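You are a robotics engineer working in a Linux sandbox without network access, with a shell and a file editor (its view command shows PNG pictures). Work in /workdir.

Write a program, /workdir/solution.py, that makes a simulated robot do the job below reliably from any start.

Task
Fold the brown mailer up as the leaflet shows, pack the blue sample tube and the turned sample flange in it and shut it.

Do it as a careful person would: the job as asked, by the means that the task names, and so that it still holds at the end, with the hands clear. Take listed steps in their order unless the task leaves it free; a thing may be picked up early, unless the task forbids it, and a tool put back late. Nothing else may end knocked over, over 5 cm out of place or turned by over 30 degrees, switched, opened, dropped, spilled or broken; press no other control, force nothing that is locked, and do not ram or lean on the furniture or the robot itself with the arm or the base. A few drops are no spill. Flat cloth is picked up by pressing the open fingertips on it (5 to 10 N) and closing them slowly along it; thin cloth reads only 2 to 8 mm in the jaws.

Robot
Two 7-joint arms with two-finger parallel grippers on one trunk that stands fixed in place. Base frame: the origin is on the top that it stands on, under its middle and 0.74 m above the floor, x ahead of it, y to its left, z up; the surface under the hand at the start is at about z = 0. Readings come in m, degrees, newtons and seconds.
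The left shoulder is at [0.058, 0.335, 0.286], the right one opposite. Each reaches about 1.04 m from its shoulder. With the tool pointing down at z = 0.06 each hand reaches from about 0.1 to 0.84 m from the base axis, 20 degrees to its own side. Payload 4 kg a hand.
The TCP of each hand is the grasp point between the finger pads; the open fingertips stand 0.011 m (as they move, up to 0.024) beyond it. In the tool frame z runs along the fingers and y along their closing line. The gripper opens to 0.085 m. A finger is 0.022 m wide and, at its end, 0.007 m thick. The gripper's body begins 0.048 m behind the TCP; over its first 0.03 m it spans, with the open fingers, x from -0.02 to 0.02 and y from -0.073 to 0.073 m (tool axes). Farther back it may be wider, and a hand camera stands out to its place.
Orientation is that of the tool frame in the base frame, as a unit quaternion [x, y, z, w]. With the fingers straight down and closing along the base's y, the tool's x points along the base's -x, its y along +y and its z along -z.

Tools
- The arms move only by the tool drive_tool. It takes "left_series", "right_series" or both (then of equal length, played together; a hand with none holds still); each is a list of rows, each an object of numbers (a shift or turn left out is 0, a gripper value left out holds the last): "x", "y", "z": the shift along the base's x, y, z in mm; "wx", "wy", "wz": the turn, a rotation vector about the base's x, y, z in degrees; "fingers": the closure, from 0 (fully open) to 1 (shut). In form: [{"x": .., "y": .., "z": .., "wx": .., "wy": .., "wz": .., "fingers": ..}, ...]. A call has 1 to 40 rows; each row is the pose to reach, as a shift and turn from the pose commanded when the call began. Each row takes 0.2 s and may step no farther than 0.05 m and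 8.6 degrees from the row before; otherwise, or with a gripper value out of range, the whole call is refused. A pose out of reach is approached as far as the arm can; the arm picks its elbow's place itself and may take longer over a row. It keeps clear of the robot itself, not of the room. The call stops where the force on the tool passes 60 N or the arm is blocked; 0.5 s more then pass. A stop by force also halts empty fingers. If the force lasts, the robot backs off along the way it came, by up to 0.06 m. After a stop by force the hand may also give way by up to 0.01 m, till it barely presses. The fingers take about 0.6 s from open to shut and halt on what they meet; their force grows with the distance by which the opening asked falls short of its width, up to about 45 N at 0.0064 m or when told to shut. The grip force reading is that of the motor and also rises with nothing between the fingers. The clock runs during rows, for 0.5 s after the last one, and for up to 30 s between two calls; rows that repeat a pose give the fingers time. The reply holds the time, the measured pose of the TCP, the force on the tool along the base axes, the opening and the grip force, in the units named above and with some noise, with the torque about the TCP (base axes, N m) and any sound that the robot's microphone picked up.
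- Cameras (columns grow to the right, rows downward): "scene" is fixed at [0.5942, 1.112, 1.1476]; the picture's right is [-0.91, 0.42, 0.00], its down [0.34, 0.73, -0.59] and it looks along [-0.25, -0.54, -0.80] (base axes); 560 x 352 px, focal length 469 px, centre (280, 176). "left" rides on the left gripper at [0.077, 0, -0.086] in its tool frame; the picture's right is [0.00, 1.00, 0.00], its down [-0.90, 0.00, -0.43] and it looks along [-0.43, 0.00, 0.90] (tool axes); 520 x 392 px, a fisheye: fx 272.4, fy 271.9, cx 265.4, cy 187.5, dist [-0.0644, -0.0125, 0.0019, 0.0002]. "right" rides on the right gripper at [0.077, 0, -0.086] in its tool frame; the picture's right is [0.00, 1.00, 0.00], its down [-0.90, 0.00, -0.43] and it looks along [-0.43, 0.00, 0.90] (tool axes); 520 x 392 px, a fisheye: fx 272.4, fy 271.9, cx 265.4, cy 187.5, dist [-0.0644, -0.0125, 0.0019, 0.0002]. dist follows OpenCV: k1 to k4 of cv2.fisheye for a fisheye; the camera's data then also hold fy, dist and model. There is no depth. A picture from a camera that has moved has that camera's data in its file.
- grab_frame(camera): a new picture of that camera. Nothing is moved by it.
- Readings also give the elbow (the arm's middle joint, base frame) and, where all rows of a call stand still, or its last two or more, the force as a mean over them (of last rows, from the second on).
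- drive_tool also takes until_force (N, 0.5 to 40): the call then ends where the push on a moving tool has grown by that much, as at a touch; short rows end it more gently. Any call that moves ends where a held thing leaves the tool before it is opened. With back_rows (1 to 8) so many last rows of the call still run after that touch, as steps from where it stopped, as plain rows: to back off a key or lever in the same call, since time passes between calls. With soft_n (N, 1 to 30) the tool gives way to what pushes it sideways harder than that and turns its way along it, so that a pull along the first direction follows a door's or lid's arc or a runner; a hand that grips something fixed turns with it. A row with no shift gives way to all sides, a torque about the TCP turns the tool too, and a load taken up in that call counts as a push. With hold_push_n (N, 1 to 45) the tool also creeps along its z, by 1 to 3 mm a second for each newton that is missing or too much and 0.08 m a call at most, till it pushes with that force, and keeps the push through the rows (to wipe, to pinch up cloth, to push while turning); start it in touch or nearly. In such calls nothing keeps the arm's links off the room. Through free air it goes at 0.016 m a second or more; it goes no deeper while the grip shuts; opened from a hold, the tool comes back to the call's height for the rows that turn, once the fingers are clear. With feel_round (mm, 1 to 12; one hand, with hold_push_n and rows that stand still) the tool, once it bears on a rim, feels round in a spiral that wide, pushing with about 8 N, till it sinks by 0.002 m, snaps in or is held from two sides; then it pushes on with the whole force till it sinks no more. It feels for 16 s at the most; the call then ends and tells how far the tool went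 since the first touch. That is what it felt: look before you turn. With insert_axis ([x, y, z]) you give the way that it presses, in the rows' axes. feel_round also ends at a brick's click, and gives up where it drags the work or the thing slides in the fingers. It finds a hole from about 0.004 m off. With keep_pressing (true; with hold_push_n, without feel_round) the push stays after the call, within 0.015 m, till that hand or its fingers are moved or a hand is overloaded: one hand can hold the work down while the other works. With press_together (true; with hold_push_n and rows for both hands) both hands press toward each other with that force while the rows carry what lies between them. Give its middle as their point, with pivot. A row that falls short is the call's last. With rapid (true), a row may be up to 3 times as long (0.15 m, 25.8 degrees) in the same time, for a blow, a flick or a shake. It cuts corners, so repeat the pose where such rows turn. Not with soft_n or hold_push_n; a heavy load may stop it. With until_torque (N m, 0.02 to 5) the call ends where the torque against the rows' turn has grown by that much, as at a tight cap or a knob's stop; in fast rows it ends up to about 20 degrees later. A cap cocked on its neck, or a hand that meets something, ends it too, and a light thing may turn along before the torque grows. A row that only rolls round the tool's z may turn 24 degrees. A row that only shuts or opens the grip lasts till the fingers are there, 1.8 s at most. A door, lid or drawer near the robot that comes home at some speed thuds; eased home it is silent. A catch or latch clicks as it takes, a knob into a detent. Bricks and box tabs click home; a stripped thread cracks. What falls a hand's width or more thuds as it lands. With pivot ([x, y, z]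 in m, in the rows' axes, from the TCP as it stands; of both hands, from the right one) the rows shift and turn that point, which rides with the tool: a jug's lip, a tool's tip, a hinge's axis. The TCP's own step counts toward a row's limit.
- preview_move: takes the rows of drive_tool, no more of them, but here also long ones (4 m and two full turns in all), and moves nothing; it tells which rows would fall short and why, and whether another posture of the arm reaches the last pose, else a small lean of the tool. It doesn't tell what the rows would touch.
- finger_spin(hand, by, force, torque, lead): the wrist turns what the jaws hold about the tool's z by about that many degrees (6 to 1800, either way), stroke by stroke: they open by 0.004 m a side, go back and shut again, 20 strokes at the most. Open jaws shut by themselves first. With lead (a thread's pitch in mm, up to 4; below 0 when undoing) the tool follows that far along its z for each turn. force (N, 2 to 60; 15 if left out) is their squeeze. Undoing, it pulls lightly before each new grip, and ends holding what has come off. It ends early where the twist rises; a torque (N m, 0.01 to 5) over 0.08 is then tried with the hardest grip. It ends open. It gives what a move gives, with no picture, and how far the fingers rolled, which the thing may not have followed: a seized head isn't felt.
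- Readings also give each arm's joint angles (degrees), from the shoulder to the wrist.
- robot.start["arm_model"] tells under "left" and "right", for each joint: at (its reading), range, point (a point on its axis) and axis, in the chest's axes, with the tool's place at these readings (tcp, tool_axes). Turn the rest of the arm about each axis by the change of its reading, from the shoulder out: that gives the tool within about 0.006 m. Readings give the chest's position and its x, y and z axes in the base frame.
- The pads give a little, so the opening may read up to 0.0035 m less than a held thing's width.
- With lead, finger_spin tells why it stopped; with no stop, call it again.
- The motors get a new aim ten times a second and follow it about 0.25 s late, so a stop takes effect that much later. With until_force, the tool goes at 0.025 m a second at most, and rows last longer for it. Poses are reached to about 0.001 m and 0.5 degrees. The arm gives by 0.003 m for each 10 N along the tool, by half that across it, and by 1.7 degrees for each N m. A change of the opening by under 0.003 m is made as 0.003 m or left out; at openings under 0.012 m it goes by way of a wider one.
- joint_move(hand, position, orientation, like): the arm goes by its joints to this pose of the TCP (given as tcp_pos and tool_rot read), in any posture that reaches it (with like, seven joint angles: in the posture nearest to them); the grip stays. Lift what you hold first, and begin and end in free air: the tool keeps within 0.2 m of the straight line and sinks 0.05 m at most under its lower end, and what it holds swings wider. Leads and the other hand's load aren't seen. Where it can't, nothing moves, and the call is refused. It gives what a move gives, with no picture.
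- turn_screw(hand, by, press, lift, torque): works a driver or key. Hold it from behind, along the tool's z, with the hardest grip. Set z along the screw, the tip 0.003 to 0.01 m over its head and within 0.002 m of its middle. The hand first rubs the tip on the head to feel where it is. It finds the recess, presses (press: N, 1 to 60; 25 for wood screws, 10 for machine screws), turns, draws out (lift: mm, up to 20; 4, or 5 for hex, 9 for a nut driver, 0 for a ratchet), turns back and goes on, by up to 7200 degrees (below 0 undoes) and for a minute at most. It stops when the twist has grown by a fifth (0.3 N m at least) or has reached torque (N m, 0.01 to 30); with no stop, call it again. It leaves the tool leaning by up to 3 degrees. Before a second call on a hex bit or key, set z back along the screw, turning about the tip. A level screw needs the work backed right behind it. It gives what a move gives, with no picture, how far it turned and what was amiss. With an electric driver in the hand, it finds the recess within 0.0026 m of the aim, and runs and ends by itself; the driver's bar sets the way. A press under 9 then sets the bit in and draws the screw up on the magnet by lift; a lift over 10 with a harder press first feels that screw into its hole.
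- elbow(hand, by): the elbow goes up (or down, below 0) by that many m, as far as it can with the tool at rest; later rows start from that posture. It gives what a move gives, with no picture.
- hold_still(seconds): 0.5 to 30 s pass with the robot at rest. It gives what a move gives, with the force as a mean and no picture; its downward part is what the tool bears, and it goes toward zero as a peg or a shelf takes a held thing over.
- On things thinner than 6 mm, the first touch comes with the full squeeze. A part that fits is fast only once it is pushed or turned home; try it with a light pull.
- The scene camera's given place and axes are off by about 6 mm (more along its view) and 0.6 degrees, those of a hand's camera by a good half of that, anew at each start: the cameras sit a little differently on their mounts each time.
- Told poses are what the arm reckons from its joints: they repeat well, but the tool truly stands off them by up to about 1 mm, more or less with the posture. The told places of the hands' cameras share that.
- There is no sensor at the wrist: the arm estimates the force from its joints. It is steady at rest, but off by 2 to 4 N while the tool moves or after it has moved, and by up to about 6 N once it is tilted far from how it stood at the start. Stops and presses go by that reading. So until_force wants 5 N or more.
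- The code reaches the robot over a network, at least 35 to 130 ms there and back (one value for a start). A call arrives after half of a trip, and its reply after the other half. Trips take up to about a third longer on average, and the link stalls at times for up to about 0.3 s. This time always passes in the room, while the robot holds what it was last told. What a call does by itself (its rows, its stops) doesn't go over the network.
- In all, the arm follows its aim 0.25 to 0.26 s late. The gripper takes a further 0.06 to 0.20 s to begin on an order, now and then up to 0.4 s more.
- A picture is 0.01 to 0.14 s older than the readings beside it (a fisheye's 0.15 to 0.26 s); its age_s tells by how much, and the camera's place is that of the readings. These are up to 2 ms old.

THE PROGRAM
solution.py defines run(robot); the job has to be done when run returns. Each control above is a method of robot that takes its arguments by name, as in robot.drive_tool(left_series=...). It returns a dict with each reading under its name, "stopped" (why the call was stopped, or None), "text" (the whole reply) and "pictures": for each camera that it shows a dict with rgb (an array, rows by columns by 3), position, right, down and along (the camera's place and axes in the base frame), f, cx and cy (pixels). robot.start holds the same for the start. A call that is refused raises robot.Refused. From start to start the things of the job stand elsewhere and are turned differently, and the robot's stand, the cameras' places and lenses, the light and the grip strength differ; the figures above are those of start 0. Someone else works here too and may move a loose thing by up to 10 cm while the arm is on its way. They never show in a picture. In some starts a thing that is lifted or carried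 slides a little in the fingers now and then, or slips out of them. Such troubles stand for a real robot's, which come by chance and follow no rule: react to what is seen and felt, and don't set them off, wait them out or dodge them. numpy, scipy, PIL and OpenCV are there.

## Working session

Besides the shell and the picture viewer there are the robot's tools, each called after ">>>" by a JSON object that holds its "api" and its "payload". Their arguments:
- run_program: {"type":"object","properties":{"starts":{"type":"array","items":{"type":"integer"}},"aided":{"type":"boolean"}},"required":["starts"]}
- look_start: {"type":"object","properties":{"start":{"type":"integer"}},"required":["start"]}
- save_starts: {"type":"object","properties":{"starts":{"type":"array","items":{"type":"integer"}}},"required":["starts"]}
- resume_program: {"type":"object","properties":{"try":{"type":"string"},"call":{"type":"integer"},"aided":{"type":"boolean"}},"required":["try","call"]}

Start 0 reads:
clock: 0.0
left_tcp_pos: [0.4351, 0.6186, 0.2807]
left_tool_rot: [0.0, 1.0, 0.001, 0.0]
left_wrist_force: [0.0, 0.0, 0.0]
left_ft_torque: [0.0, 0.0, 0.0]
left_opening: 0.0853
left_finger_force: 0.0
left_joint angles: [-24.5, 24.0, 20.1, 81.8, -8.3, 75.6, -134.9]
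left_elbow: [0.2159, 0.4071, 0.6692]
right_tcp_pos: [0.3725, 0.0522, 0.2537]
right_tool_rot: [0.0, 1.0, 0.0, 0.0]
right_wrist_force: [0.0, 0.0, 0.0]
right_ft_torque: [0.0, 0.0, 0.0]
right_opening: 0.0853
right_finger_force: 0.1
right_joint angles: [50.3, 27.5, -0.5, 80.2, 0.2, 72.3, 129.2]
right_elbow: [0.1882, -0.184, 0.6591]
chest position: [-0.0, 0.0, 0.2856]
chest axes: [[1.0, -0.0002, 0.0], [0.0002, 1.0, 0.0], [0.0, 0.0, 1.0]]
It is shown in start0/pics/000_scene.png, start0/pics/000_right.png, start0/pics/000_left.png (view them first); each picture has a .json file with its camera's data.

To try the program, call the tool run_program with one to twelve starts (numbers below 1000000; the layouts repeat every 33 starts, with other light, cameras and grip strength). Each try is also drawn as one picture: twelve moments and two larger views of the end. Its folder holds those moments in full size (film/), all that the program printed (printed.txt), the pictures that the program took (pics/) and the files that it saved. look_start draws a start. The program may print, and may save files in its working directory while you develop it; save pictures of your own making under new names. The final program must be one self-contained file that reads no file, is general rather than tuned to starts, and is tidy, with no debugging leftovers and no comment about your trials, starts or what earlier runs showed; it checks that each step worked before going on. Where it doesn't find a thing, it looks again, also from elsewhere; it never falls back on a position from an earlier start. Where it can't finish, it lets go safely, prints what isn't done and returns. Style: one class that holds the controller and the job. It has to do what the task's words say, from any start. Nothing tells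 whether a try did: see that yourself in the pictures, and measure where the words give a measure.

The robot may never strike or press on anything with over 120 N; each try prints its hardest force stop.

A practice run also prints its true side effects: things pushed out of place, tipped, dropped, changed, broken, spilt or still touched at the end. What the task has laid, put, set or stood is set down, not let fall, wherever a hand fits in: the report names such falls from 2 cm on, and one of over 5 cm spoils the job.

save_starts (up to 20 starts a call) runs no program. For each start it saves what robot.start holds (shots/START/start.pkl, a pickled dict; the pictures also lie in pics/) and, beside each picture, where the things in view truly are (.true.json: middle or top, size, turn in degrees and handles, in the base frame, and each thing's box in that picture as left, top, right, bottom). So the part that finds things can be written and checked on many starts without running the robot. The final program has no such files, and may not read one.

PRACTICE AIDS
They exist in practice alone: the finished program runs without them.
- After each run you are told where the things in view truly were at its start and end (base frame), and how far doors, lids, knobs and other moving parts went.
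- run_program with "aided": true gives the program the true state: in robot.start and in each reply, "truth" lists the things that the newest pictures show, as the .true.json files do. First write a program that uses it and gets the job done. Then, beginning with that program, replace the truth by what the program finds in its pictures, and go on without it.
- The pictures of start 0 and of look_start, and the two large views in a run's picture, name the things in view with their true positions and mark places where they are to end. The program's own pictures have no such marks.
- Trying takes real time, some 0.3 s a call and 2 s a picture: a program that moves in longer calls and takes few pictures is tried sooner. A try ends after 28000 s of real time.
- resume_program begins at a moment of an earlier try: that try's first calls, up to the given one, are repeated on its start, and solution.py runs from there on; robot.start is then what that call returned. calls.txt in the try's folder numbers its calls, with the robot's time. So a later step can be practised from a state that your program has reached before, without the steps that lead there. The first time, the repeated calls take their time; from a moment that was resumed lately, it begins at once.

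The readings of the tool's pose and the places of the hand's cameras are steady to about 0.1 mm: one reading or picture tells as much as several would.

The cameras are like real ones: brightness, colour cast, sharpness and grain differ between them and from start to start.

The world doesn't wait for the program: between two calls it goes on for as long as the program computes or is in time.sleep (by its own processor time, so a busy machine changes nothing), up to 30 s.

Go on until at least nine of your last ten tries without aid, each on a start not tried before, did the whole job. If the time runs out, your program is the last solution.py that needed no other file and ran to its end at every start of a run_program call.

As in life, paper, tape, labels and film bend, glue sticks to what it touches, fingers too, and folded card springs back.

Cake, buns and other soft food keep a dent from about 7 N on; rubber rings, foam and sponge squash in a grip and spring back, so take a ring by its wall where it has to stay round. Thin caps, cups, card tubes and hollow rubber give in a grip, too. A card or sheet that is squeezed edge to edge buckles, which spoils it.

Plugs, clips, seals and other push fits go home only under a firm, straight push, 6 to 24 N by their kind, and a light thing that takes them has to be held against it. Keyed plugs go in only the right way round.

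```bash
cd /workdir; ls -laR . | head -50; cat start0/pics/*.json; nproc; free -g; python3 --version
```

```text
.:
total 16
drwxr-xr-x  4 agent agent 4096 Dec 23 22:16 .
drwxr-xr-x 22 root  root  4096 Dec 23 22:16 ..
drwxr-xr-x  2 agent agent 4096 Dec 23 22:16 pics
drwxr-xr-x  3 agent agent 4096 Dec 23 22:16 start0

./pics:
total 8
drwxr-xr-x 2 agent agent 4096 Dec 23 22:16 .
drwxr-xr-x 4 agent agent 4096 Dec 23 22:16 ..

./start0:
total 12
drwxr-xr-x 3 agent agent 4096 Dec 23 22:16 .
drwxr-xr-x 4 agent agent 4096 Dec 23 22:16 ..
drwxr-xr-x 2 agent agent 4096 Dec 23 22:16 pics

./start0/pics:
total 908
drwxr-xr-x 2 agent agent   4096 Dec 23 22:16 .
drwxr-xr-x 3 agent agent   4096 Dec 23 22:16 ..
-rw-r--r-- 1 agent agent    271 Jan  1  1970 000_left.json
-rw-r--r-- 1 agent agent 322899 Jan  1  1970 000_left.png
-rw-r--r-- 1 agent agent    270 Jan  1  1970 000_right.json
-rw-r--r-- 1 agent agent 285601 Jan  1  1970 000_right.png
-rw-r--r-- 1 agent agent    196 Jan  1  1970 000_scene.json
-rw-r--r-- 1 agent agent 298352 Jan  1  1970 000_scene.png
{"position": [0.3584, 0.6189, 0.3661], "right": [0.0005, 1.0, 0.0014], "down": [0.9028, -0.0011, 0.4302], "along": [0.4302, 0.001, -0.9028], "f": 272.4, "cx": 265.4, "cy": 187.5, "fy": 271.9, "dist": [-0.0644, -0.0125, 0.0019, 0.0002], "model": "fisheye", "age_s": 0.232}{"position": [0.2962, 0.0522, 0.3399], "right": [0.0008, 1.0, 0.0004], "down": [0.903, -0.001, 0.4296], "along": [0.4296, -0.0001, -0.903], "f": 272.4, "cx": 265.4, "cy": 187.5, "fy": 271.9, "dist": [-0.0644, -0.0125, 0.0019, 0.0002], "model": "fisheye", "age_s": 0.195}{"position": [0.5942, 1.112, 1.1476], "right": [-0.9062, 0.4229, 0.0], "down": [0.3403, 0.7292, -0.5936], "along": [-0.251, -0.5379, -0.8047], "f": 469.2, "cx": 280.0, "cy": 176.0, "age_s": 0.049}2
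               total        used        free      shared  buff/cache   available
Mem:               3           0           3           0           0           3
Swap:              0           0           0
Python 3.13.15
```

View /workdir/start0/pics/000_scene.png

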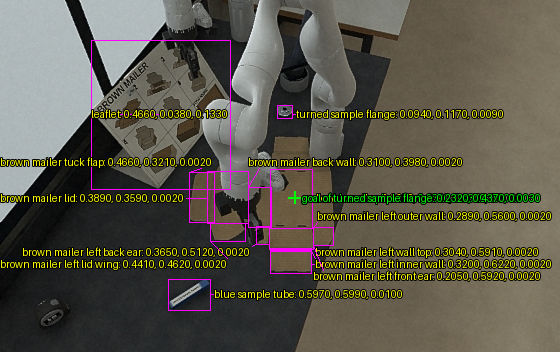

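View /workdir/start0/pics/000_right.png

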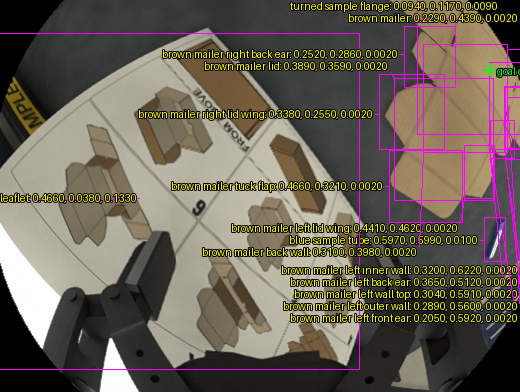

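View /workdir/start0/pics/000_left.png

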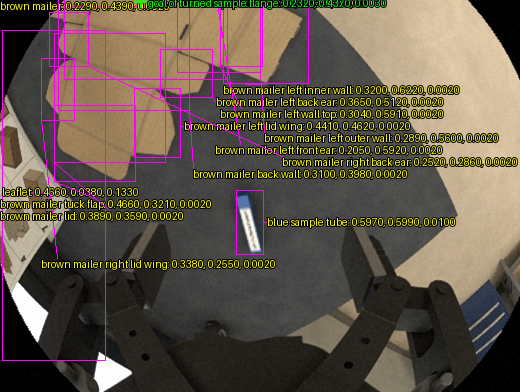

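>>> {"api": "save_starts", "payload": {"starts": [0,1,2,3,4,5,6,7,8,9,10,11,12,13,14,15,16,17,18,19]}}

```text
shots/0: start.pkl, pics/000_scene.true.json, pics/000_right.true.json, pics/000_left.true.json
shots/1: start.pkl, pics/000_scene.true.json, pics/000_right.true.json, pics/000_left.true.json
shots/2: start.pkl, pics/000_scene.true.json, pics/000_right.true.json, pics/000_left.true.json
shots/3: start.pkl, pics/000_scene.true.json, pics/000_right.true.json, pics/000_left.true.json
shots/4: start.pkl, pics/000_scene.true.json, pics/000_right.true.json, pics/000_left.true.json
shots/5: start.pkl, pics/000_scene.true.json, pics/000_right.true.json, pics/000_left.true.json
shots/6: start.pkl, pics/000_scene.true.json, pics/000_right.true.json, pics/000_left.true.json
shots/7: start.pkl, pics/000_scene.true.json, pics/000_right.true.json, pics/000_left.true.json
shots/8: start.pkl, pics/000_scene.true.json, pics/000_right.true.json, pics/000_left.true.json
shots/9: start.pkl, pics/000_scene.true.json, pics/000_right.true.json, pics/000_left.true.json
shots/10: start.pkl, pics/000_scene.true.json, pics/000_right.true.json, pics/000_left.true.json
shots/11: start.pkl, pics/000_scene.true.json, pics/000_right.true.json, pics/000_left.true.json
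shots/12: start.pkl, pics/000_scene.true.json, pics/000_right.true.json, pics/000_left.true.json
shots/13: start.pkl, pics/000_scene.true.json, pics/000_right.true.json, pics/000_left.true.json
shots/14: start.pkl, pics/000_scene.true.json, pics/000_right.true.json, pics/000_left.true.json
shots/15: start.pkl, pics/000_scene.true.json, pics/000_right.true.json, pics/000_left.true.json
shots/16: start.pkl, pics/000_scene.true.json, pics/000_right.true.json, pics/000_left.true.json
shots/17: start.pkl, pics/000_scene.true.json, pics/000_right.true.json, pics/000_left.true.json
shots/18: start.pkl, pics/000_scene.true.json, pics/000_right.true.json, pics/000_left.true.json
shots/19: start.pkl, pics/000_scene.true.json, pics/000_right.true.json, pics/000_left.true.json
```

```bash
cd /workdir; ls -R shots | head -40; cat shots/0/pics/*scene*.true.json
```

```text
shots:
0
1
10
11
12
13
14
15
16
17
18
19
2
3
4
5
6
7
8
9

shots/0:
pics
start.pkl

shots/0/pics:
000_left.json
000_left.png
000_left.true.json
000_right.json
000_right.png
000_right.true.json
000_scene.json
000_scene.png
000_scene.true.json

shots/1:
pics
start.pkl
{"time_s": 0.0, "things": [{"name": "brown mailer", "centre": [0.229, 0.439, 0.002], "size": [0.206, 0.118, 0.003], "yaw": -116.0, "tilt": 0, "foot_top_z": [0.0, 0.003], "box": [270, 169, 312, 228]}, {"name": "blue sample tube", "centre": [0.597, 0.599, 0.01], "size": [0.11, 0.019, 0.019], "yaw": 11.0, "tilt": 0, "foot_top_z": [0.0, 0.019], "box": [168, 279, 210, 310]}, {"name": "brown mailer inside", "top": [0.232, 0.437, 0.003], "size": [0.162, 0.091], "yaw": -116.0}, {"name": "turned sample flange", "centre": [0.094, 0.117, 0.009], "size": [0.052, 0.052, 0.018], "yaw": 5.0, "tilt": 0, "foot_top_z": [0.0, 0.018], "box": [277, 105, 292, 118]}, {"name":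 "leaflet", "centre": [0.466, 0.038, 0.133], "size": [0.42, 0.193, 0.265], "yaw": -142.0, "tilt": 0, "foot_top_z": [0.0, 0.265], "box": [91, 40, 230, 189]}, {"name": "brown mailer left inner wall", "centre": [0.32, 0.622, 0.002], "handles": [[0.33, 0.642, 0.002]], "moves": "turns", "axis": [0.9, -0.45, 0.0], "pivot": [0.306, 0.594, 0.002], "now": 0.0, "shut_open": [90.0, 0.0], "box": [270, 250, 311, 273]}, {"name": "brown mailer left back ear", "centre": [0.365, 0.512, 0.002], "handles": [[0.371, 0.532, 0.002]], "moves": "turns", "axis": [0.9, -0.45, 0.0], "pivot": [0.355, 0.488, 0.002], "now": 0.0, "shut_open": [90.0, 0.0], "box": [256, 226, 269, 244]}, {"name": "brown mailer left wall top", "centre": [0.304, 0.591, 0.002], "moves": "turns", "axis": [0.9, -0.45, 0.0], "pivot": [0.303, 0.588, 0.002], "now": 0.0, "shut_open": [90.0, 0.0], "box": [270, 248, 311, 251]}, {"name": "brown mailer left lid wing", "centre": [0.441, 0.462, 0.002], "handles": [[0.462, 0.477, 0.002]], "moves": "turns", "axis": [0.9, -0.45, 0.0], "pivot": [0.429, 0.442, 0.002], "now": 0.0, "shut_open": [90.0, 0.0], "box": [210, 223, 245, 241]}, {"name": "brown mailer left outer wall", "centre": [0.289, 0.56, 0.002], "moves": "turns", "axis": [0.9, -0.45, 0.0], "pivot": [0.275, 0.531, 0.002], "now": -0.0, "shut_open": [90.0, 0.0], "box": [269, 228, 313, 249]}, {"name": "brown mailer right lid wing", "centre": [0.338, 0.255, 0.002], "handles": [[0.339, 0.23, 0.002]], "moves": "turns", "axis": [-0.9, 0.45, 0.0], "pivot": [0.347, 0.277, 0.002], "now": 0.0, "shut_open": [90.0, 0.0]}, {"name": "brown mailer left front ear", "centre": [0.205, 0.592, 0.002], "handles": [[0.218, 0.608, 0.002]], "moves": "turns", "axis": [0.9, -0.45, 0.0], "pivot": [0.192, 0.569, 0.002], "now": -0.0, "shut_open": [90.0, 0.0],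 "box": [313, 227, 333, 245]}, {"name": "brown mailer right back ear", "centre": [0.252, 0.286, 0.002], "handles": [[0.239, 0.269, 0.002]], "moves": "turns", "axis": [-0.9, 0.45, 0.0], "pivot": [0.266, 0.309, 0.002], "now": 0.0, "shut_open": [90.0, 0.0]}, {"name": "brown mailer back wall", "centre": [0.31, 0.398, 0.002], "moves": "turns", "axis": [-0.45, -0.9, 0.0], "pivot": [0.282, 0.413, 0.002], "now": -0.0, "shut_open": [90.0, 0.0], "box": [248, 187, 271, 227]}, {"name": "brown mailer tuck flap", "centre": [0.466, 0.321, 0.002], "handles": [[0.484, 0.312, 0.002]], "moves": "turns", "axis": [-0.45, -0.9, 0.0], "pivot": [0.44, 0.333, 0.002], "now": -0.0, "shut_open": [90.0, 0.0], "box": [189, 172, 214, 222]}, {"name": "brown mailer lid", "centre": [0.389, 0.359, 0.002], "moves": "turns", "axis": [-0.45, -0.9, 0.0], "pivot": [0.338, 0.384, 0.002], "now": -0.0, "shut_open": [90.0, 0.0], "box": [207, 171, 248, 223]}]}
```

```bash
cd /workdir; cat > t0.py <<'E'
import pickle, json, numpy as np
s=pickle.load(open('shots/0/start.pkl','rb'))
for k,v in s.items():
    if k=='pictures':
        for c,p in v.items(): print(c,{a:(b.shape if a=='rgb' else b) for a,b in p.items()})
    else: print(k,repr(v))
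for i in range(20):
    th={}
    for c in ['scene','left','right']:
        for t in json.load(open(f'shots/{i}/pics/000_{c}.true.json'))['things']: th[t['name']]=t
    s=pickle.load(open(f'shots/{i}/start.pkl','rb'))
    print(i, s['left_tcp_pos'], s['right_tcp_pos'], s['pictures']['scene']['position'])
    for n,t in th.items():
        if 'moves' not in t: print('   ',n,t.get('centre',t.get('top')),t.get('size'),t.get('yaw'))
E
python3 t0.py
```

```text
stopped None
text 'clock: 0.0\nleft_tcp_pos: [0.4351, 0.6186, 0.2807]\nleft_tool_rot: [0.0, 1.0, 0.001, 0.0]\nleft_wrist_force: [0.0, 0.0, 0.0]\nleft_ft_torque: [0.0, 0.0, 0.0]\nleft_opening: 0.0853\nleft_finger_force: 0.0\nleft_joint angles: [-24.5, 24.0, 20.1, 81.8, -8.3, 75.6, -134.9]\nleft_elbow: [0.2159, 0.4071, 0.6692]\nright_tcp_pos: [0.3725, 0.0522, 0.2537]\nright_tool_rot: [0.0, 1.0, 0.0, 0.0]\nright_wrist_force: [0.0, 0.0, 0.0]\nright_ft_torque: [0.0, 0.0, 0.0]\nright_opening: 0.0853\nright_finger_force: 0.1\nright_joint angles: [50.3, 27.5, -0.5, 80.2, 0.2, 72.3, 129.2]\nright_elbow: [0.1882, -0.184, 0.6591]\nchest position: [-0.0, 0.0, 0.2856]\nchest axes: [[1.0, -0.0002, 0.0], [0.0002, 1.0, 0.0], [0.0, 0.0, 1.0]]'
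clock 0.0
left_tcp_pos [0.4351, 0.6186, 0.2807]
left_tool_rot [0.0, 1.0, 0.001, 0.0]
left_wrist_force [0.0, 0.0, 0.0]
left_ft_torque [0.0, 0.0, 0.0]
left_opening 0.0853
left_finger_force 0.0
left_joint angles [-24.5, 24.0, 20.1, 81.8, -8.3, 75.6, -134.9]
left_elbow [0.2159, 0.4071, 0.6692]
right_tcp_pos [0.3725, 0.0522, 0.2537]
right_tool_rot [0.0, 1.0, 0.0, 0.0]
right_wrist_force [0.0, 0.0, 0.0]
right_ft_torque [0.0, 0.0, 0.0]
right_opening 0.0853
right_finger_force 0.1
right_joint angles [50.3, 27.5, -0.5, 80.2, 0.2, 72.3, 129.2]
right_elbow [0.1882, -0.184, 0.6591]
chest position [-0.0, 0.0, 0.2856]
chest axes [[1.0, -0.0002, 0.0], [0.0002, 1.0, 0.0], [0.0, 0.0, 1.0]]
scene {'position': array([0.5942, 1.112 , 1.1476]), 'right': array([-0.9062,  0.4229,  0.    ]), 'down': array([ 0.3403,  0.7292, -0.5936]), 'along': array([-0.251 , -0.5379, -0.8047]), 'f': 469.2, 'cx': 280.0, 'cy': 176.0, 'age_s': 0.049, 'rgb': (352, 560, 3)}
right {'position': array([0.2962, 0.0522, 0.3399]), 'right': array([8.e-04, 1.e+00, 4.e-04]), 'down': array([ 0.903 , -0.001 ,  0.4296]), 'along': array([ 4.296e-01, -1.000e-04, -9.030e-01]), 'f': 272.4, 'cx': 265.4, 'cy': 187.5, 'fy': 271.9, 'dist': array([-0.0644, -0.0125,  0.0019,  0.0002]), 'model': 'fisheye', 'age_s': 0.195, 'rgb': (392, 520, 3)}
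left {'position': array([0.3584, 0.6189, 0.3661]), 'right': array([5.0e-04, 1.0e+00, 1.4e-03]), 'down': array([ 0.9028, -0.0011,  0.4302]), 'along': array([ 0.4302,  0.001 , -0.9028]), 'f': 272.4, 'cx': 265.4, 'cy': 187.5, 'fy': 271.9, 'dist': array([-0.0644, -0.0125,  0.0019,  0.0002]), 'model': 'fisheye', 'age_s': 0.232, 'rgb': (392, 520, 3)}
arm_model {'left': {'at': [-24.53, 24.05, 20.13, 81.77, -8.29, 75.57, -134.9], 'range': [[-175.0, 175.0], [-126.0, 126.0], [-175.0, 175.0], [2.0, 145.0], [-175.0, 175.0], [-117.0, 117.0], [-175.0, 175.0]], 'point': [[0.06, 0.33, -0.1283], [0.0578, 0.3349, 0.0], [0.1331, 0.3763, 0.1922], [0.2154, 0.4073, 0.3834], [0.3622, 0.5457, 0.3308], [0.4348, 0.6183, 0.3046], [0.435, 0.6184, 0.1371]], 'axis': [[0.0, 0.0, -1.0], [-0.4151, 0.9098, 0.0], [0.3707, 0.1692, 0.9132], [-0.6757, 0.7237, 0.1402], [0.6837, 0.6864, -0.2479], [-0.7084, 0.7058, 0.0006], [0.0005, 0.0013, -1.0]], 'slides': [False, False, False, False, False, False, False], 'tcp': [0.435, 0.6186, -0.0049], 'tool_axes': [[-1.0, 0.0, -0.0005], [0.0, 1.0, 0.0013], [0.0005, 0.0013, -1.0]]}, 'right': {'at': [50.29, 27.53, -0.46, 80.18, 0.22, 72.3, 129.2], 'range': [[-175.0, 175.0], [-126.0, 126.0], [-175.0, 175.0], [2.0, 145.0], [-175.0, 175.0], [-117.0, 117.0], [-175.0, 175.0]], 'point': [[0.06, -0.33, -0.1283], [0.0641, -0.3334, 0.0], [0.1312, -0.2627, 0.1866], [0.1884, -0.1838, 0.3732], [0.309, -0.026, 0.3098], [0.3727, 0.0522, 0.2775], [0.3726, 0.0523, 0.1101]], 'axis': [[0.0, 0.0, 1.0], [-0.7693, 0.6389, 0.0], [-0.2954, -0.3556, -0.8867], [-0.7738, 0.6335, 0.0037], [-0.6026, -0.7378, 0.3042], [-0.7745, 0.6326, 0.0001], [0.0002, 0.0001, 1.0]], 'slides': [False, False, False, False, False, False, False], 'tcp': [0.3725, 0.0523, -0.032], 'tool_axes': [[-1.0, 0.0006, 0.0002], [0.0006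, 1.0, -0.0001], [-0.0002, -0.0001, -1.0]]}}
0 [0.4351, 0.6186, 0.2807] [0.3725, 0.0522, 0.2537] [0.5942 1.112  1.1476]
    brown mailer [0.229, 0.439, 0.002] [0.206, 0.118, 0.003] -116.0
    blue sample tube [0.597, 0.599, 0.01] [0.11, 0.019, 0.019] 11.0
    brown mailer inside [0.232, 0.437, 0.003] [0.162, 0.091] -116.0
    turned sample flange [0.094, 0.117, 0.009] [0.052, 0.052, 0.018] 5.0
    leaflet [0.466, 0.038, 0.133] [0.42, 0.193, 0.265] -142.0
1 [0.4529, -0.0782, 0.3416] [0.3952, -0.525, 0.331] [ 0.0222 -0.124   1.0946]
    brown mailer [0.127, -0.152, 0.002] [0.206, 0.118, 0.003] -93.0
    blue sample tube [0.146, 0.229, 0.01] [0.11, 0.019, 0.019] -54.0
    brown mailer inside [0.131, -0.152, 0.003] [0.162, 0.091] -93.0
    turned sample flange [0.251, -0.355, 0.009] [0.052, 0.052, 0.018] 55.0
    leaflet [0.565, -0.238, 0.133] [0.42, 0.193, 0.265] -98.0
2 [0.45, 0.5136, 0.3149] [0.3749, 0.0304, 0.2672] [-0.04    0.046   1.0988]
    brown mailer [0.199, 0.087, 0.002] [0.206, 0.118, 0.003] 173.0
    blue sample tube [0.227, 0.312, 0.01] [0.11, 0.019, 0.019] 176.0
    brown mailer inside [0.198, 0.083, 0.003] [0.162, 0.091] 173.0
    turned sample flange [0.067, -0.211, 0.009] [0.052, 0.052, 0.018] -105.0
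    leaflet [0.585, 0.046, 0.133] [0.42, 0.193, 0.265] -90.0
    tape measure [0.54, 0.61, 0.033] [0.072, 0.032, 0.067] -120.0
3 [0.5416, -0.0391, 0.3371] [0.0648, -0.8015, 0.2359] [-0.1589 -0.2335  1.0393]
    brown mailer [0.212, -0.092, 0.002] [0.206, 0.118, 0.003] 136.0
    blue sample tube [0.319, 0.095, 0.01] [0.11, 0.019, 0.019] -171.0
    brown mailer inside [0.209, -0.095, 0.003] [0.162, 0.091] 136.0
    turned sample flange [0.089, -0.595, 0.009] [0.052, 0.052, 0.018] 84.0
    leaflet [0.544, -0.367, 0.133] [0.42, 0.193, 0.265] -89.0
4 [0.3821, 0.5613, 0.3188] [0.3758, 0.0072, 0.2965] [0.0043 0.0149 1.1148]
    brown mailer [0.251, 0.201, 0.002] [0.206, 0.118, 0.003] 120.0
    blue sample tube [0.213, 0.524, 0.01] [0.11, 0.019, 0.019] 81.0
    brown mailer inside [0.248, 0.199, 0.003] [0.162, 0.091] 120.0
    turned sample flange [0.041, -0.167, 0.009] [0.052, 0.052, 0.018] 124.0
    leaflet [0.519, 0.226, 0.133] [0.42, 0.193, 0.265] -81.0
    tape measure [0.54, 0.71, 0.033] [0.072, 0.032, 0.067] -120.0
5 [0.4217, 0.6495, 0.2852] [0.3761, 0.0199, 0.3087] [-0.0096  0.6414  1.3585]
    brown mailer [0.262, 0.394, 0.002] [0.206, 0.118, 0.003] -149.0
    blue sample tube [0.412, 0.588, 0.01] [0.11, 0.019, 0.019] 168.0
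    brown mailer inside [0.264, 0.391, 0.003] [0.162, 0.091] -149.0
    turned sample flange [0.043, 0.151, 0.009] [0.052, 0.052, 0.018] -16.0
    leaflet [0.455, 0.012, 0.133] [0.42, 0.193, 0.265] -144.0
6 [0.4073, 0.6336, 0.2812] [0.374, 0.0418, 0.3352] [-0.0643  0.6469  1.3341]
    brown mailer [0.339, 0.408, 0.002] [0.206, 0.118, 0.003] -109.0
    blue sample tube [0.587, 0.635, 0.01] [0.11, 0.019, 0.019] -137.0
    brown mailer inside [0.343, 0.406, 0.003] [0.162, 0.091] -109.0
    turned sample flange [0.09, 0.144, 0.009] [0.052, 0.052, 0.018] 179.0
    leaflet [0.573, 0.048, 0.133] [0.42, 0.193, 0.265] -142.0
7 [0.4272, 0.6197, 0.3081] [0.3757, 0.0196, 0.2899] [-0.4175 -0.3562  0.6891]
    brown mailer [0.196, 0.094, 0.002] [0.206, 0.118, 0.003] -152.0
    blue sample tube [0.188, 0.309, 0.01] [0.11, 0.019, 0.019] 96.0
    brown mailer inside [0.198, 0.09, 0.003] [0.162, 0.091] -152.0
    turned sample flange [0.089, -0.144, 0.009] [0.052, 0.052, 0.018] 136.0
    leaflet [0.557, 0.105, 0.133] [0.42, 0.193, 0.265] -100.0
    tape measure [0.54, 0.71, 0.033] [0.072, 0.032, 0.067] -120.0
8 [0.473, 0.6068, 0.2465] [0.3755, 0.0243, 0.2954] [-0.0097  0.5739  1.344 ]
    brown mailer [0.347, 0.41, 0.002] [0.206, 0.118, 0.003] -96.0
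    blue sample tube [0.554, 0.623, 0.01] [0.11, 0.019, 0.019] 1.0
    brown mailer inside [0.351, 0.41, 0.003] [0.162, 0.091] -96.0
    turned sample flange [0.236, 0.106, 0.009] [0.052, 0.052, 0.018] -175.0
    leaflet [0.522, 0.038, 0.133] [0.42, 0.193, 0.265] -146.0
9 [0.4197, 0.5057, 0.3081] [0.3737, 0.0448, 0.3158] [0.1591 0.6656 0.9529]
    brown mailer [0.264, 0.391, 0.002] [0.206, 0.118, 0.003] -161.0
    blue sample tube [0.615, 0.447, 0.01] [0.11, 0.019, 0.019] -124.0
    brown mailer inside [0.266, 0.387, 0.003] [0.162, 0.091] -161.0
    turned sample flange [0.08, 0.128, 0.009] [0.052, 0.052, 0.018] -170.0
    leaflet [0.474, 0.02, 0.133] [0.42, 0.193, 0.265] -149.0
10 [0.4454, 0.5356, 0.2476] [0.3705, 0.0657, 0.2649] [-0.026   0.0053  0.8171]
    brown mailer [0.31, 0.385, 0.002] [0.206, 0.118, 0.003] -156.0
    blue sample tube [0.544, 0.576, 0.01] [0.11, 0.019, 0.019] -81.0
    brown mailer inside [0.311, 0.382, 0.003] [0.162, 0.091] -156.0
    turned sample flange [0.223, 0.1, 0.009] [0.052, 0.052, 0.018] 7.0
    leaflet [0.638, 0.164, 0.133] [0.42, 0.193, 0.265] -120.0
11 [0.4113, 0.6299, 0.2966] [0.3761, 0.0021, 0.2716] [-0.1896  0.0932  1.0688]
    brown mailer [0.065, 0.161, 0.002] [0.206, 0.118, 0.003] 24.0
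    blue sample tube [0.272, 0.438, 0.01] [0.11, 0.019, 0.019] -35.0
    brown mailer inside [0.063, 0.165, 0.003] [0.162, 0.091] 24.0
    turned sample flange [0.22, -0.124, 0.009] [0.052, 0.052, 0.018] 162.0
    leaflet [0.481, 0.181, 0.133] [0.42, 0.193, 0.265] -84.0
    tape measure [0.49, 0.66, 0.033] [0.072, 0.032, 0.067] -120.0
12 [0.4125, 0.6292, 0.2933] [0.375, 0.0271, 0.2693] [0.0796 0.6031 1.422 ]
    brown mailer [0.289, 0.352, 0.002] [0.206, 0.118, 0.003] -103.0
    blue sample tube [0.587, 0.62, 0.01] [0.11, 0.019, 0.019] -20.0
    brown mailer inside [0.293, 0.351, 0.003] [0.162, 0.091] -103.0
    turned sample flange [0.036, 0.189, 0.009] [0.052, 0.052, 0.018] -125.0
    leaflet [0.603, 0.093, 0.133] [0.42, 0.193, 0.265] -130.0
13 [0.4249, 0.6207, 0.2699] [0.3709, 0.0645, 0.3101] [-0.2338  0.6403  1.377 ]
    brown mailer [0.119, 0.164, 0.002] [0.206, 0.118, 0.003] 21.0
    blue sample tube [0.281, 0.425, 0.01] [0.11, 0.019, 0.019] 76.0
    brown mailer inside [0.118, 0.168, 0.003] [0.162, 0.091] 21.0
    turned sample flange [0.003, -0.095, 0.009] [0.052, 0.052, 0.018] 21.0
    tape measure [0.49, 0.76, 0.033] [0.072, 0.032, 0.067] -120.0
    leaflet [0.528, 0.255, 0.133] [0.42, 0.193, 0.265] -91.0
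14 [0.4444, 0.627, 0.2838] [0.3762, 0.0109, 0.2471] [0.5719 1.1286 0.6287]
    brown mailer [0.259, 0.385, 0.002] [0.206, 0.118, 0.003] -174.0
    blue sample tube [0.43, 0.641, 0.01] [0.11, 0.019, 0.019] 15.0
    brown mailer inside [0.26, 0.381, 0.003] [0.162, 0.091] -174.0
    turned sample flange [0.168, 0.065, 0.009] [0.052, 0.052, 0.018] 116.0
    leaflet [0.554, 0.056, 0.133] [0.42, 0.193, 0.265] -145.0
15 [0.4541, 0.0706, 0.2447] [0.5081, -0.4506, 0.313] [-0.01    0.1166  1.0643]
    brown mailer [0.154, -0.062, 0.002] [0.206, 0.118, 0.003] -91.0
    blue sample tube [0.173, 0.248, 0.01] [0.11, 0.019, 0.019] 159.0
    brown mailer inside [0.158, -0.062, 0.003] [0.162, 0.091] -91.0
    turned sample flange [0.246, -0.332, 0.009] [0.052, 0.052, 0.018] -52.0
    leaflet [0.544, -0.269, 0.133] [0.42, 0.193, 0.265] -95.0
    tape measure [0.54, 0.41, 0.033] [0.072, 0.032, 0.067] -120.0
16 [0.414, 0.1996, 0.2862] [0.4195, -0.1889, 0.3174] [0.0182 0.0435 1.0171]
    brown mailer [0.212, 0.0, 0.002] [0.206, 0.118, 0.003] 137.0
    blue sample tube [0.254, 0.344, 0.01] [0.11, 0.019, 0.019] -98.0
    brown mailer inside [0.209, -0.003, 0.003] [0.162, 0.091] 137.0
    turned sample flange [0.299, -0.264, 0.009] [0.052, 0.052, 0.018] 57.0
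    leaflet [0.524, -0.037, 0.133] [0.42, 0.193, 0.265] -87.0
    tape measure [0.54, 0.51, 0.033] [0.072, 0.032, 0.067] -120.0
17 [0.4195, 0.1895, 0.2972] [0.503, -0.2053, 0.2718] [0.0475 0.1304 1.0864]
    brown mailer [0.184, -0.016, 0.002] [0.206, 0.118, 0.003] -19.0
    blue sample tube [0.191, 0.37, 0.01] [0.11, 0.019, 0.019] -133.0
    brown mailer inside [0.185, -0.012, 0.003] [0.162, 0.091] -19.0
    turned sample flange [0.009, -0.243, 0.009] [0.052, 0.052, 0.018] 75.0
    leaflet [0.554, -0.062, 0.133] [0.42, 0.193, 0.265] -101.0
18 [0.4621, 0.5314, 0.2566] [0.3728, 0.0524, 0.2458] [0.3276 1.3705 0.8455]
    brown mailer [0.286, 0.335, 0.002] [0.206, 0.118, 0.003] 177.0
    blue sample tube [0.486, 0.524, 0.01] [0.11, 0.019, 0.019] -80.0
    brown mailer inside [0.286, 0.331, 0.003] [0.162, 0.091] 177.0
    leaflet [0.531, 0.041, 0.133] [0.42, 0.193, 0.265] -137.0
19 [0.5143, 0.5626, 0.2412] [0.376, 0.0149, 0.3327] [-0.1024  0.5744  1.385 ]
    brown mailer [0.243, 0.317, 0.002] [0.206, 0.118, 0.003] -130.0
    blue sample tube [0.437, 0.608, 0.01] [0.11, 0.019, 0.019] 55.0
    brown mailer inside [0.246, 0.314, 0.003] [0.162, 0.091] -130.0
    turned sample flange [0.105, 0.044, 0.009] [0.052, 0.052, 0.018] -120.0
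    leaflet [0.42, -0.088, 0.133] [0.42, 0.193, 0.265] -133.0
```

```bash
cd /workdir; mkdir -p v; cat > mont.py <<'E'
import sys, cv2, numpy as np
def mont(files,cols,out,scale=1.0,labels=None):
    ims=[cv2.imread(f) if isinstance(f,str) else f for f in files]
    h=max(i.shape[0] for i in ims); w=max(i.shape[1] for i in ims)
    rows=(len(ims)+cols-1)//cols
    M=np.zeros((rows*h,cols*w,3),np.uint8)
    for k,i in enumerate(ims):
        i=i.copy()
        if labels: cv2.putText(i,str(labels[k]),(4,16),0,0.55,(0,255,255),2)
        M[k//cols*h:k//cols*h+i.shape[0],k%cols*w:k%cols*w+i.shape[1]]=i
    if scale!=1: M=cv2.resize(M,None,fx=scale,fy=scale,interpolation=cv2.INTER_AREA if scale<1 else cv2.INTER_CUBIC)
    cv2.imwrite(out,M)
if __name__=='__main__':
    out,cols,scale=sys.argv[1],int(sys.argv[2]),float(sys.argv[3])
    mont(sys.argv[4:],cols,out,scale,[f.split('/')[-1] for f in sys.argv[4:]])
E
python3 -c "
from mont import *
mont([f'shots/{i}/pics/000_scene.png' for i in range(12)],3,'v/a.png',1,list(range(12)))
mont([f'shots/{i}/pics/000_{c}.png' for i in [0,1,2,4,7,16] for c in ['right','left']],4,'v/b.png',0.9)
"
```

```text
(no output)
```

View /workdir/v/a.png

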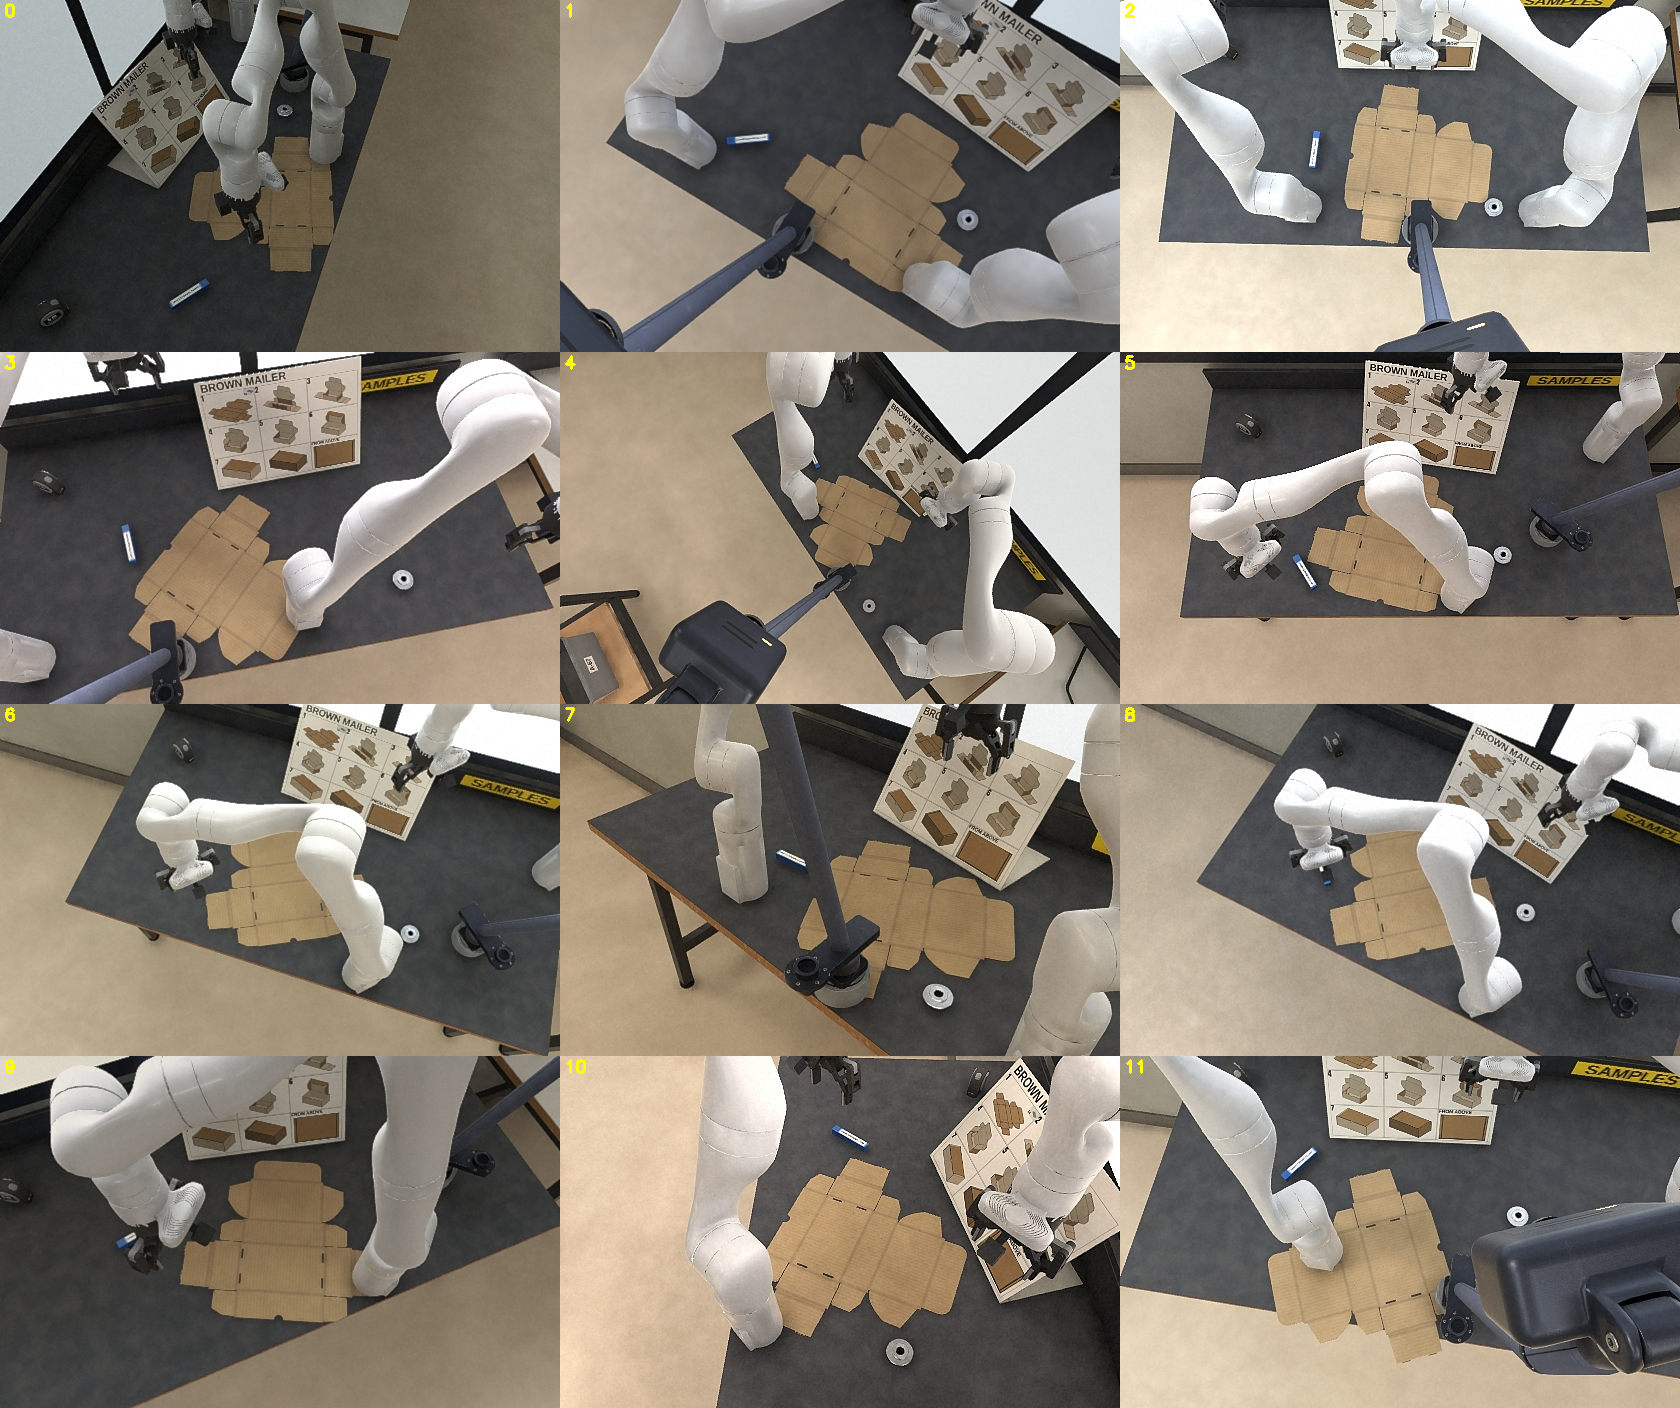

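View /workdir/v/b.png

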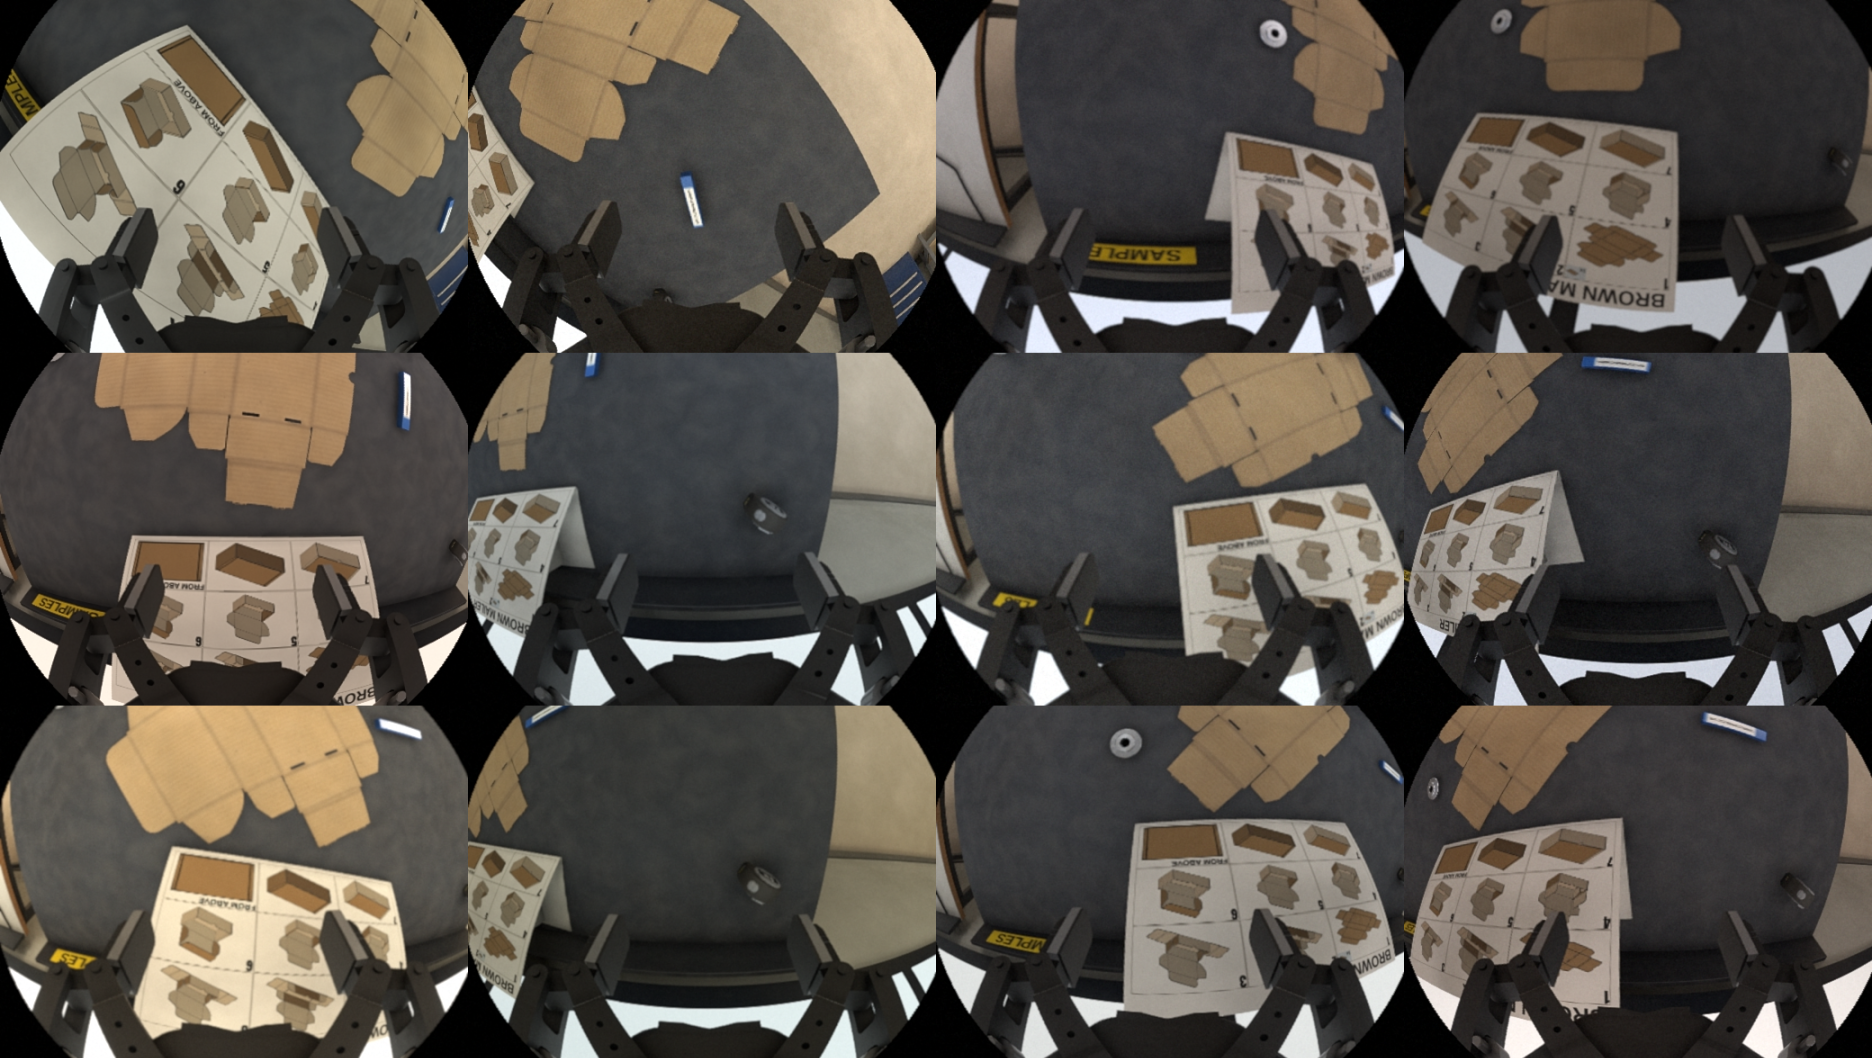

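```bash
cd /workdir; cat > t1.py <<'E'
import pickle, json, numpy as np, collections
acc=collections.defaultdict(list)
for i in range(20):
    th={}
    for c in ['scene','left','right']:
        for t in json.load(open(f'shots/{i}/pics/000_{c}.true.json'))['things']: th[t['name']]=t
    m=th['brown mailer']; c=np.array(m['centre']); 
    # refine yaw from lid
    a=np.radians(m['yaw'])
    if 'brown mailer tuck flap' in th:
        d=np.array(th['brown mailer tuck flap']['handles'][0])-c; a2=np.arctan2(d[1],d[0])-np.pi/2
        a=a2
    R=np.array([[np.cos(a),-np.sin(a),0],[np.sin(a),np.cos(a),0],[0,0,1]])
    for n,t in th.items():
        if 'moves' in t:
            acc[n].append(np.r_[(np.array(t['centre'])-c)@R,(np.array(t['pivot'])-c)@R,np.array(t['axis'])@R/1000,(np.array(t['handles'][0])-c)@R if 'handles' in t else [np.nan]*3, np.array(t['shut_open'])/1000])
np.set_printoptions(precision=1,suppress=True,linewidth=200)
for n in sorted(acc):
    v=np.array(acc[n])*1000
    print(f'{n[13:]:18}',len(v),v.mean(0), v.std(0)[:2])
E
python3 t1.py
python3 - <<'E'
import cv2
im=cv2.imread('/workdir/shots/3/pics/000_scene.png')[0:145,185:375]
cv2.imwrite('/workdir/v/a.png',cv2.resize(im,None,fx=6,fy=6,interpolation=cv2.INTER_CUBIC))
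E
```

```text
back wall          14 [ 0.2 90.7  0.  -0.  59.1  0.   1.  -0.   0.   nan  nan  nan 90.   0. ] [0.4 0.4]
front wall         12 [  0.  -90.3   0.   -0.1 -59.1   0.   -1.    0.    0.    nan   nan   nan  90.    0. ] [0.4 0.4]
left back ear      17 [-126.2   89.2    0.  -100.    91.2    0.     0.     1.     0.  -146.9   85.2    0.    90.     0. ] [0.4 0.5]
left front ear     15 [-126.2  -89.3    0.   -99.9  -91.2    0.     0.     1.     0.  -146.9  -85.3    0.    90.     0. ] [0.4 0.6]
left inner wall    16 [-204.1   -0.1    0.  -173.2   -0.2    0.     0.     1.     0.  -227.3    0.     0.    90.     0. ] [0.3 0.7]
left lid wing      17 [-115.5  179.9    0.   -92.   177.8    0.     0.     1.     0.  -138.   192.1    0.    90.     0. ] [0.4 0.5]
left outer wall    16 [-135.1   -0.2    0.  -103.2   -0.1    0.     0.     1.     0.     nan    nan    nan   90.     0. ] [0.3 0.4]
left wall top      16 [-170.     0.     0.  -166.4    0.     0.     0.     1.     0.     nan    nan    nan   90.     0. ] [0.3 0.7]
lid                14 [ -0.  179.3   0.   -0.  122.    0.    1.   -0.    0.    nan   nan   nan  90.    0. ] [0.5 0.4]
right back ear     11 [126.4  88.9   0.  100.1  91.1   0.   -0.   -1.    0.  147.   84.9   0.   90.    0. ] [0.4 0.4]
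right front ear    5 [126.  -89.3   0.   99.7 -91.3   0.   -0.   -1.    0.  147.  -85.4   0.   90.    0. ] [0.3 0.9]
right inner wall   6 [204.   -0.    0.  173.    0.1   0.   -0.   -1.    0.  227.3   0.2   0.   90.    0. ] [0.2 0.9]
right lid wing     14 [115.4 180.    0.   92.  177.6   0.   -0.   -1.    0.  138.1 192.3   0.   90.    0. ] [0.7 0.4]
right outer wall   5 [135.2   0.1   0.  103.3   0.1   0.   -0.   -1.    0.    nan   nan   nan  90.    0. ] [0.3 0.7]
right wall top     5 [169.8   0.1   0.  166.2   0.3   0.   -0.   -1.    0.    nan   nan   nan  90.    0. ] [0.4 0.7]
tuck flap          13 [  0.  264.7   0.   -0.  236.4   0.    1.   -0.    0.    0.  284.7   0.   90.    0. ] [0.3 0.4]
```

>>> {"api": "save_starts", "payload": {"starts": [20,21,22,23,24,25,26,27,28,29,30,31,32]}}

```text
shots/20: start.pkl, pics/000_scene.true.json, pics/000_right.true.json, pics/000_left.true.json
shots/21: start.pkl, pics/000_scene.true.json, pics/000_right.true.json, pics/000_left.true.json
shots/22: start.pkl, pics/000_scene.true.json, pics/000_right.true.json, pics/000_left.true.json
shots/23: start.pkl, pics/000_scene.true.json, pics/000_right.true.json, pics/000_left.true.json
shots/24: start.pkl, pics/000_scene.true.json, pics/000_right.true.json, pics/000_left.true.json
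shots/25: start.pkl, pics/000_scene.true.json, pics/000_right.true.json, pics/000_left.true.json
shots/26: start.pkl, pics/000_scene.true.json, pics/000_right.true.json, pics/000_left.true.json
shots/27: start.pkl, pics/000_scene.true.json, pics/000_right.true.json, pics/000_left.true.json
shots/28: start.pkl, pics/000_scene.true.json, pics/000_right.true.json, pics/000_left.true.json
shots/29: start.pkl, pics/000_scene.true.json, pics/000_right.true.json, pics/000_left.true.json
shots/30: start.pkl, pics/000_scene.true.json, pics/000_right.true.json, pics/000_left.true.json
shots/31: start.pkl, pics/000_scene.true.json, pics/000_right.true.json, pics/000_left.true.json
shots/32: start.pkl, pics/000_scene.true.json, pics/000_right.true.json, pics/000_left.true.json
```

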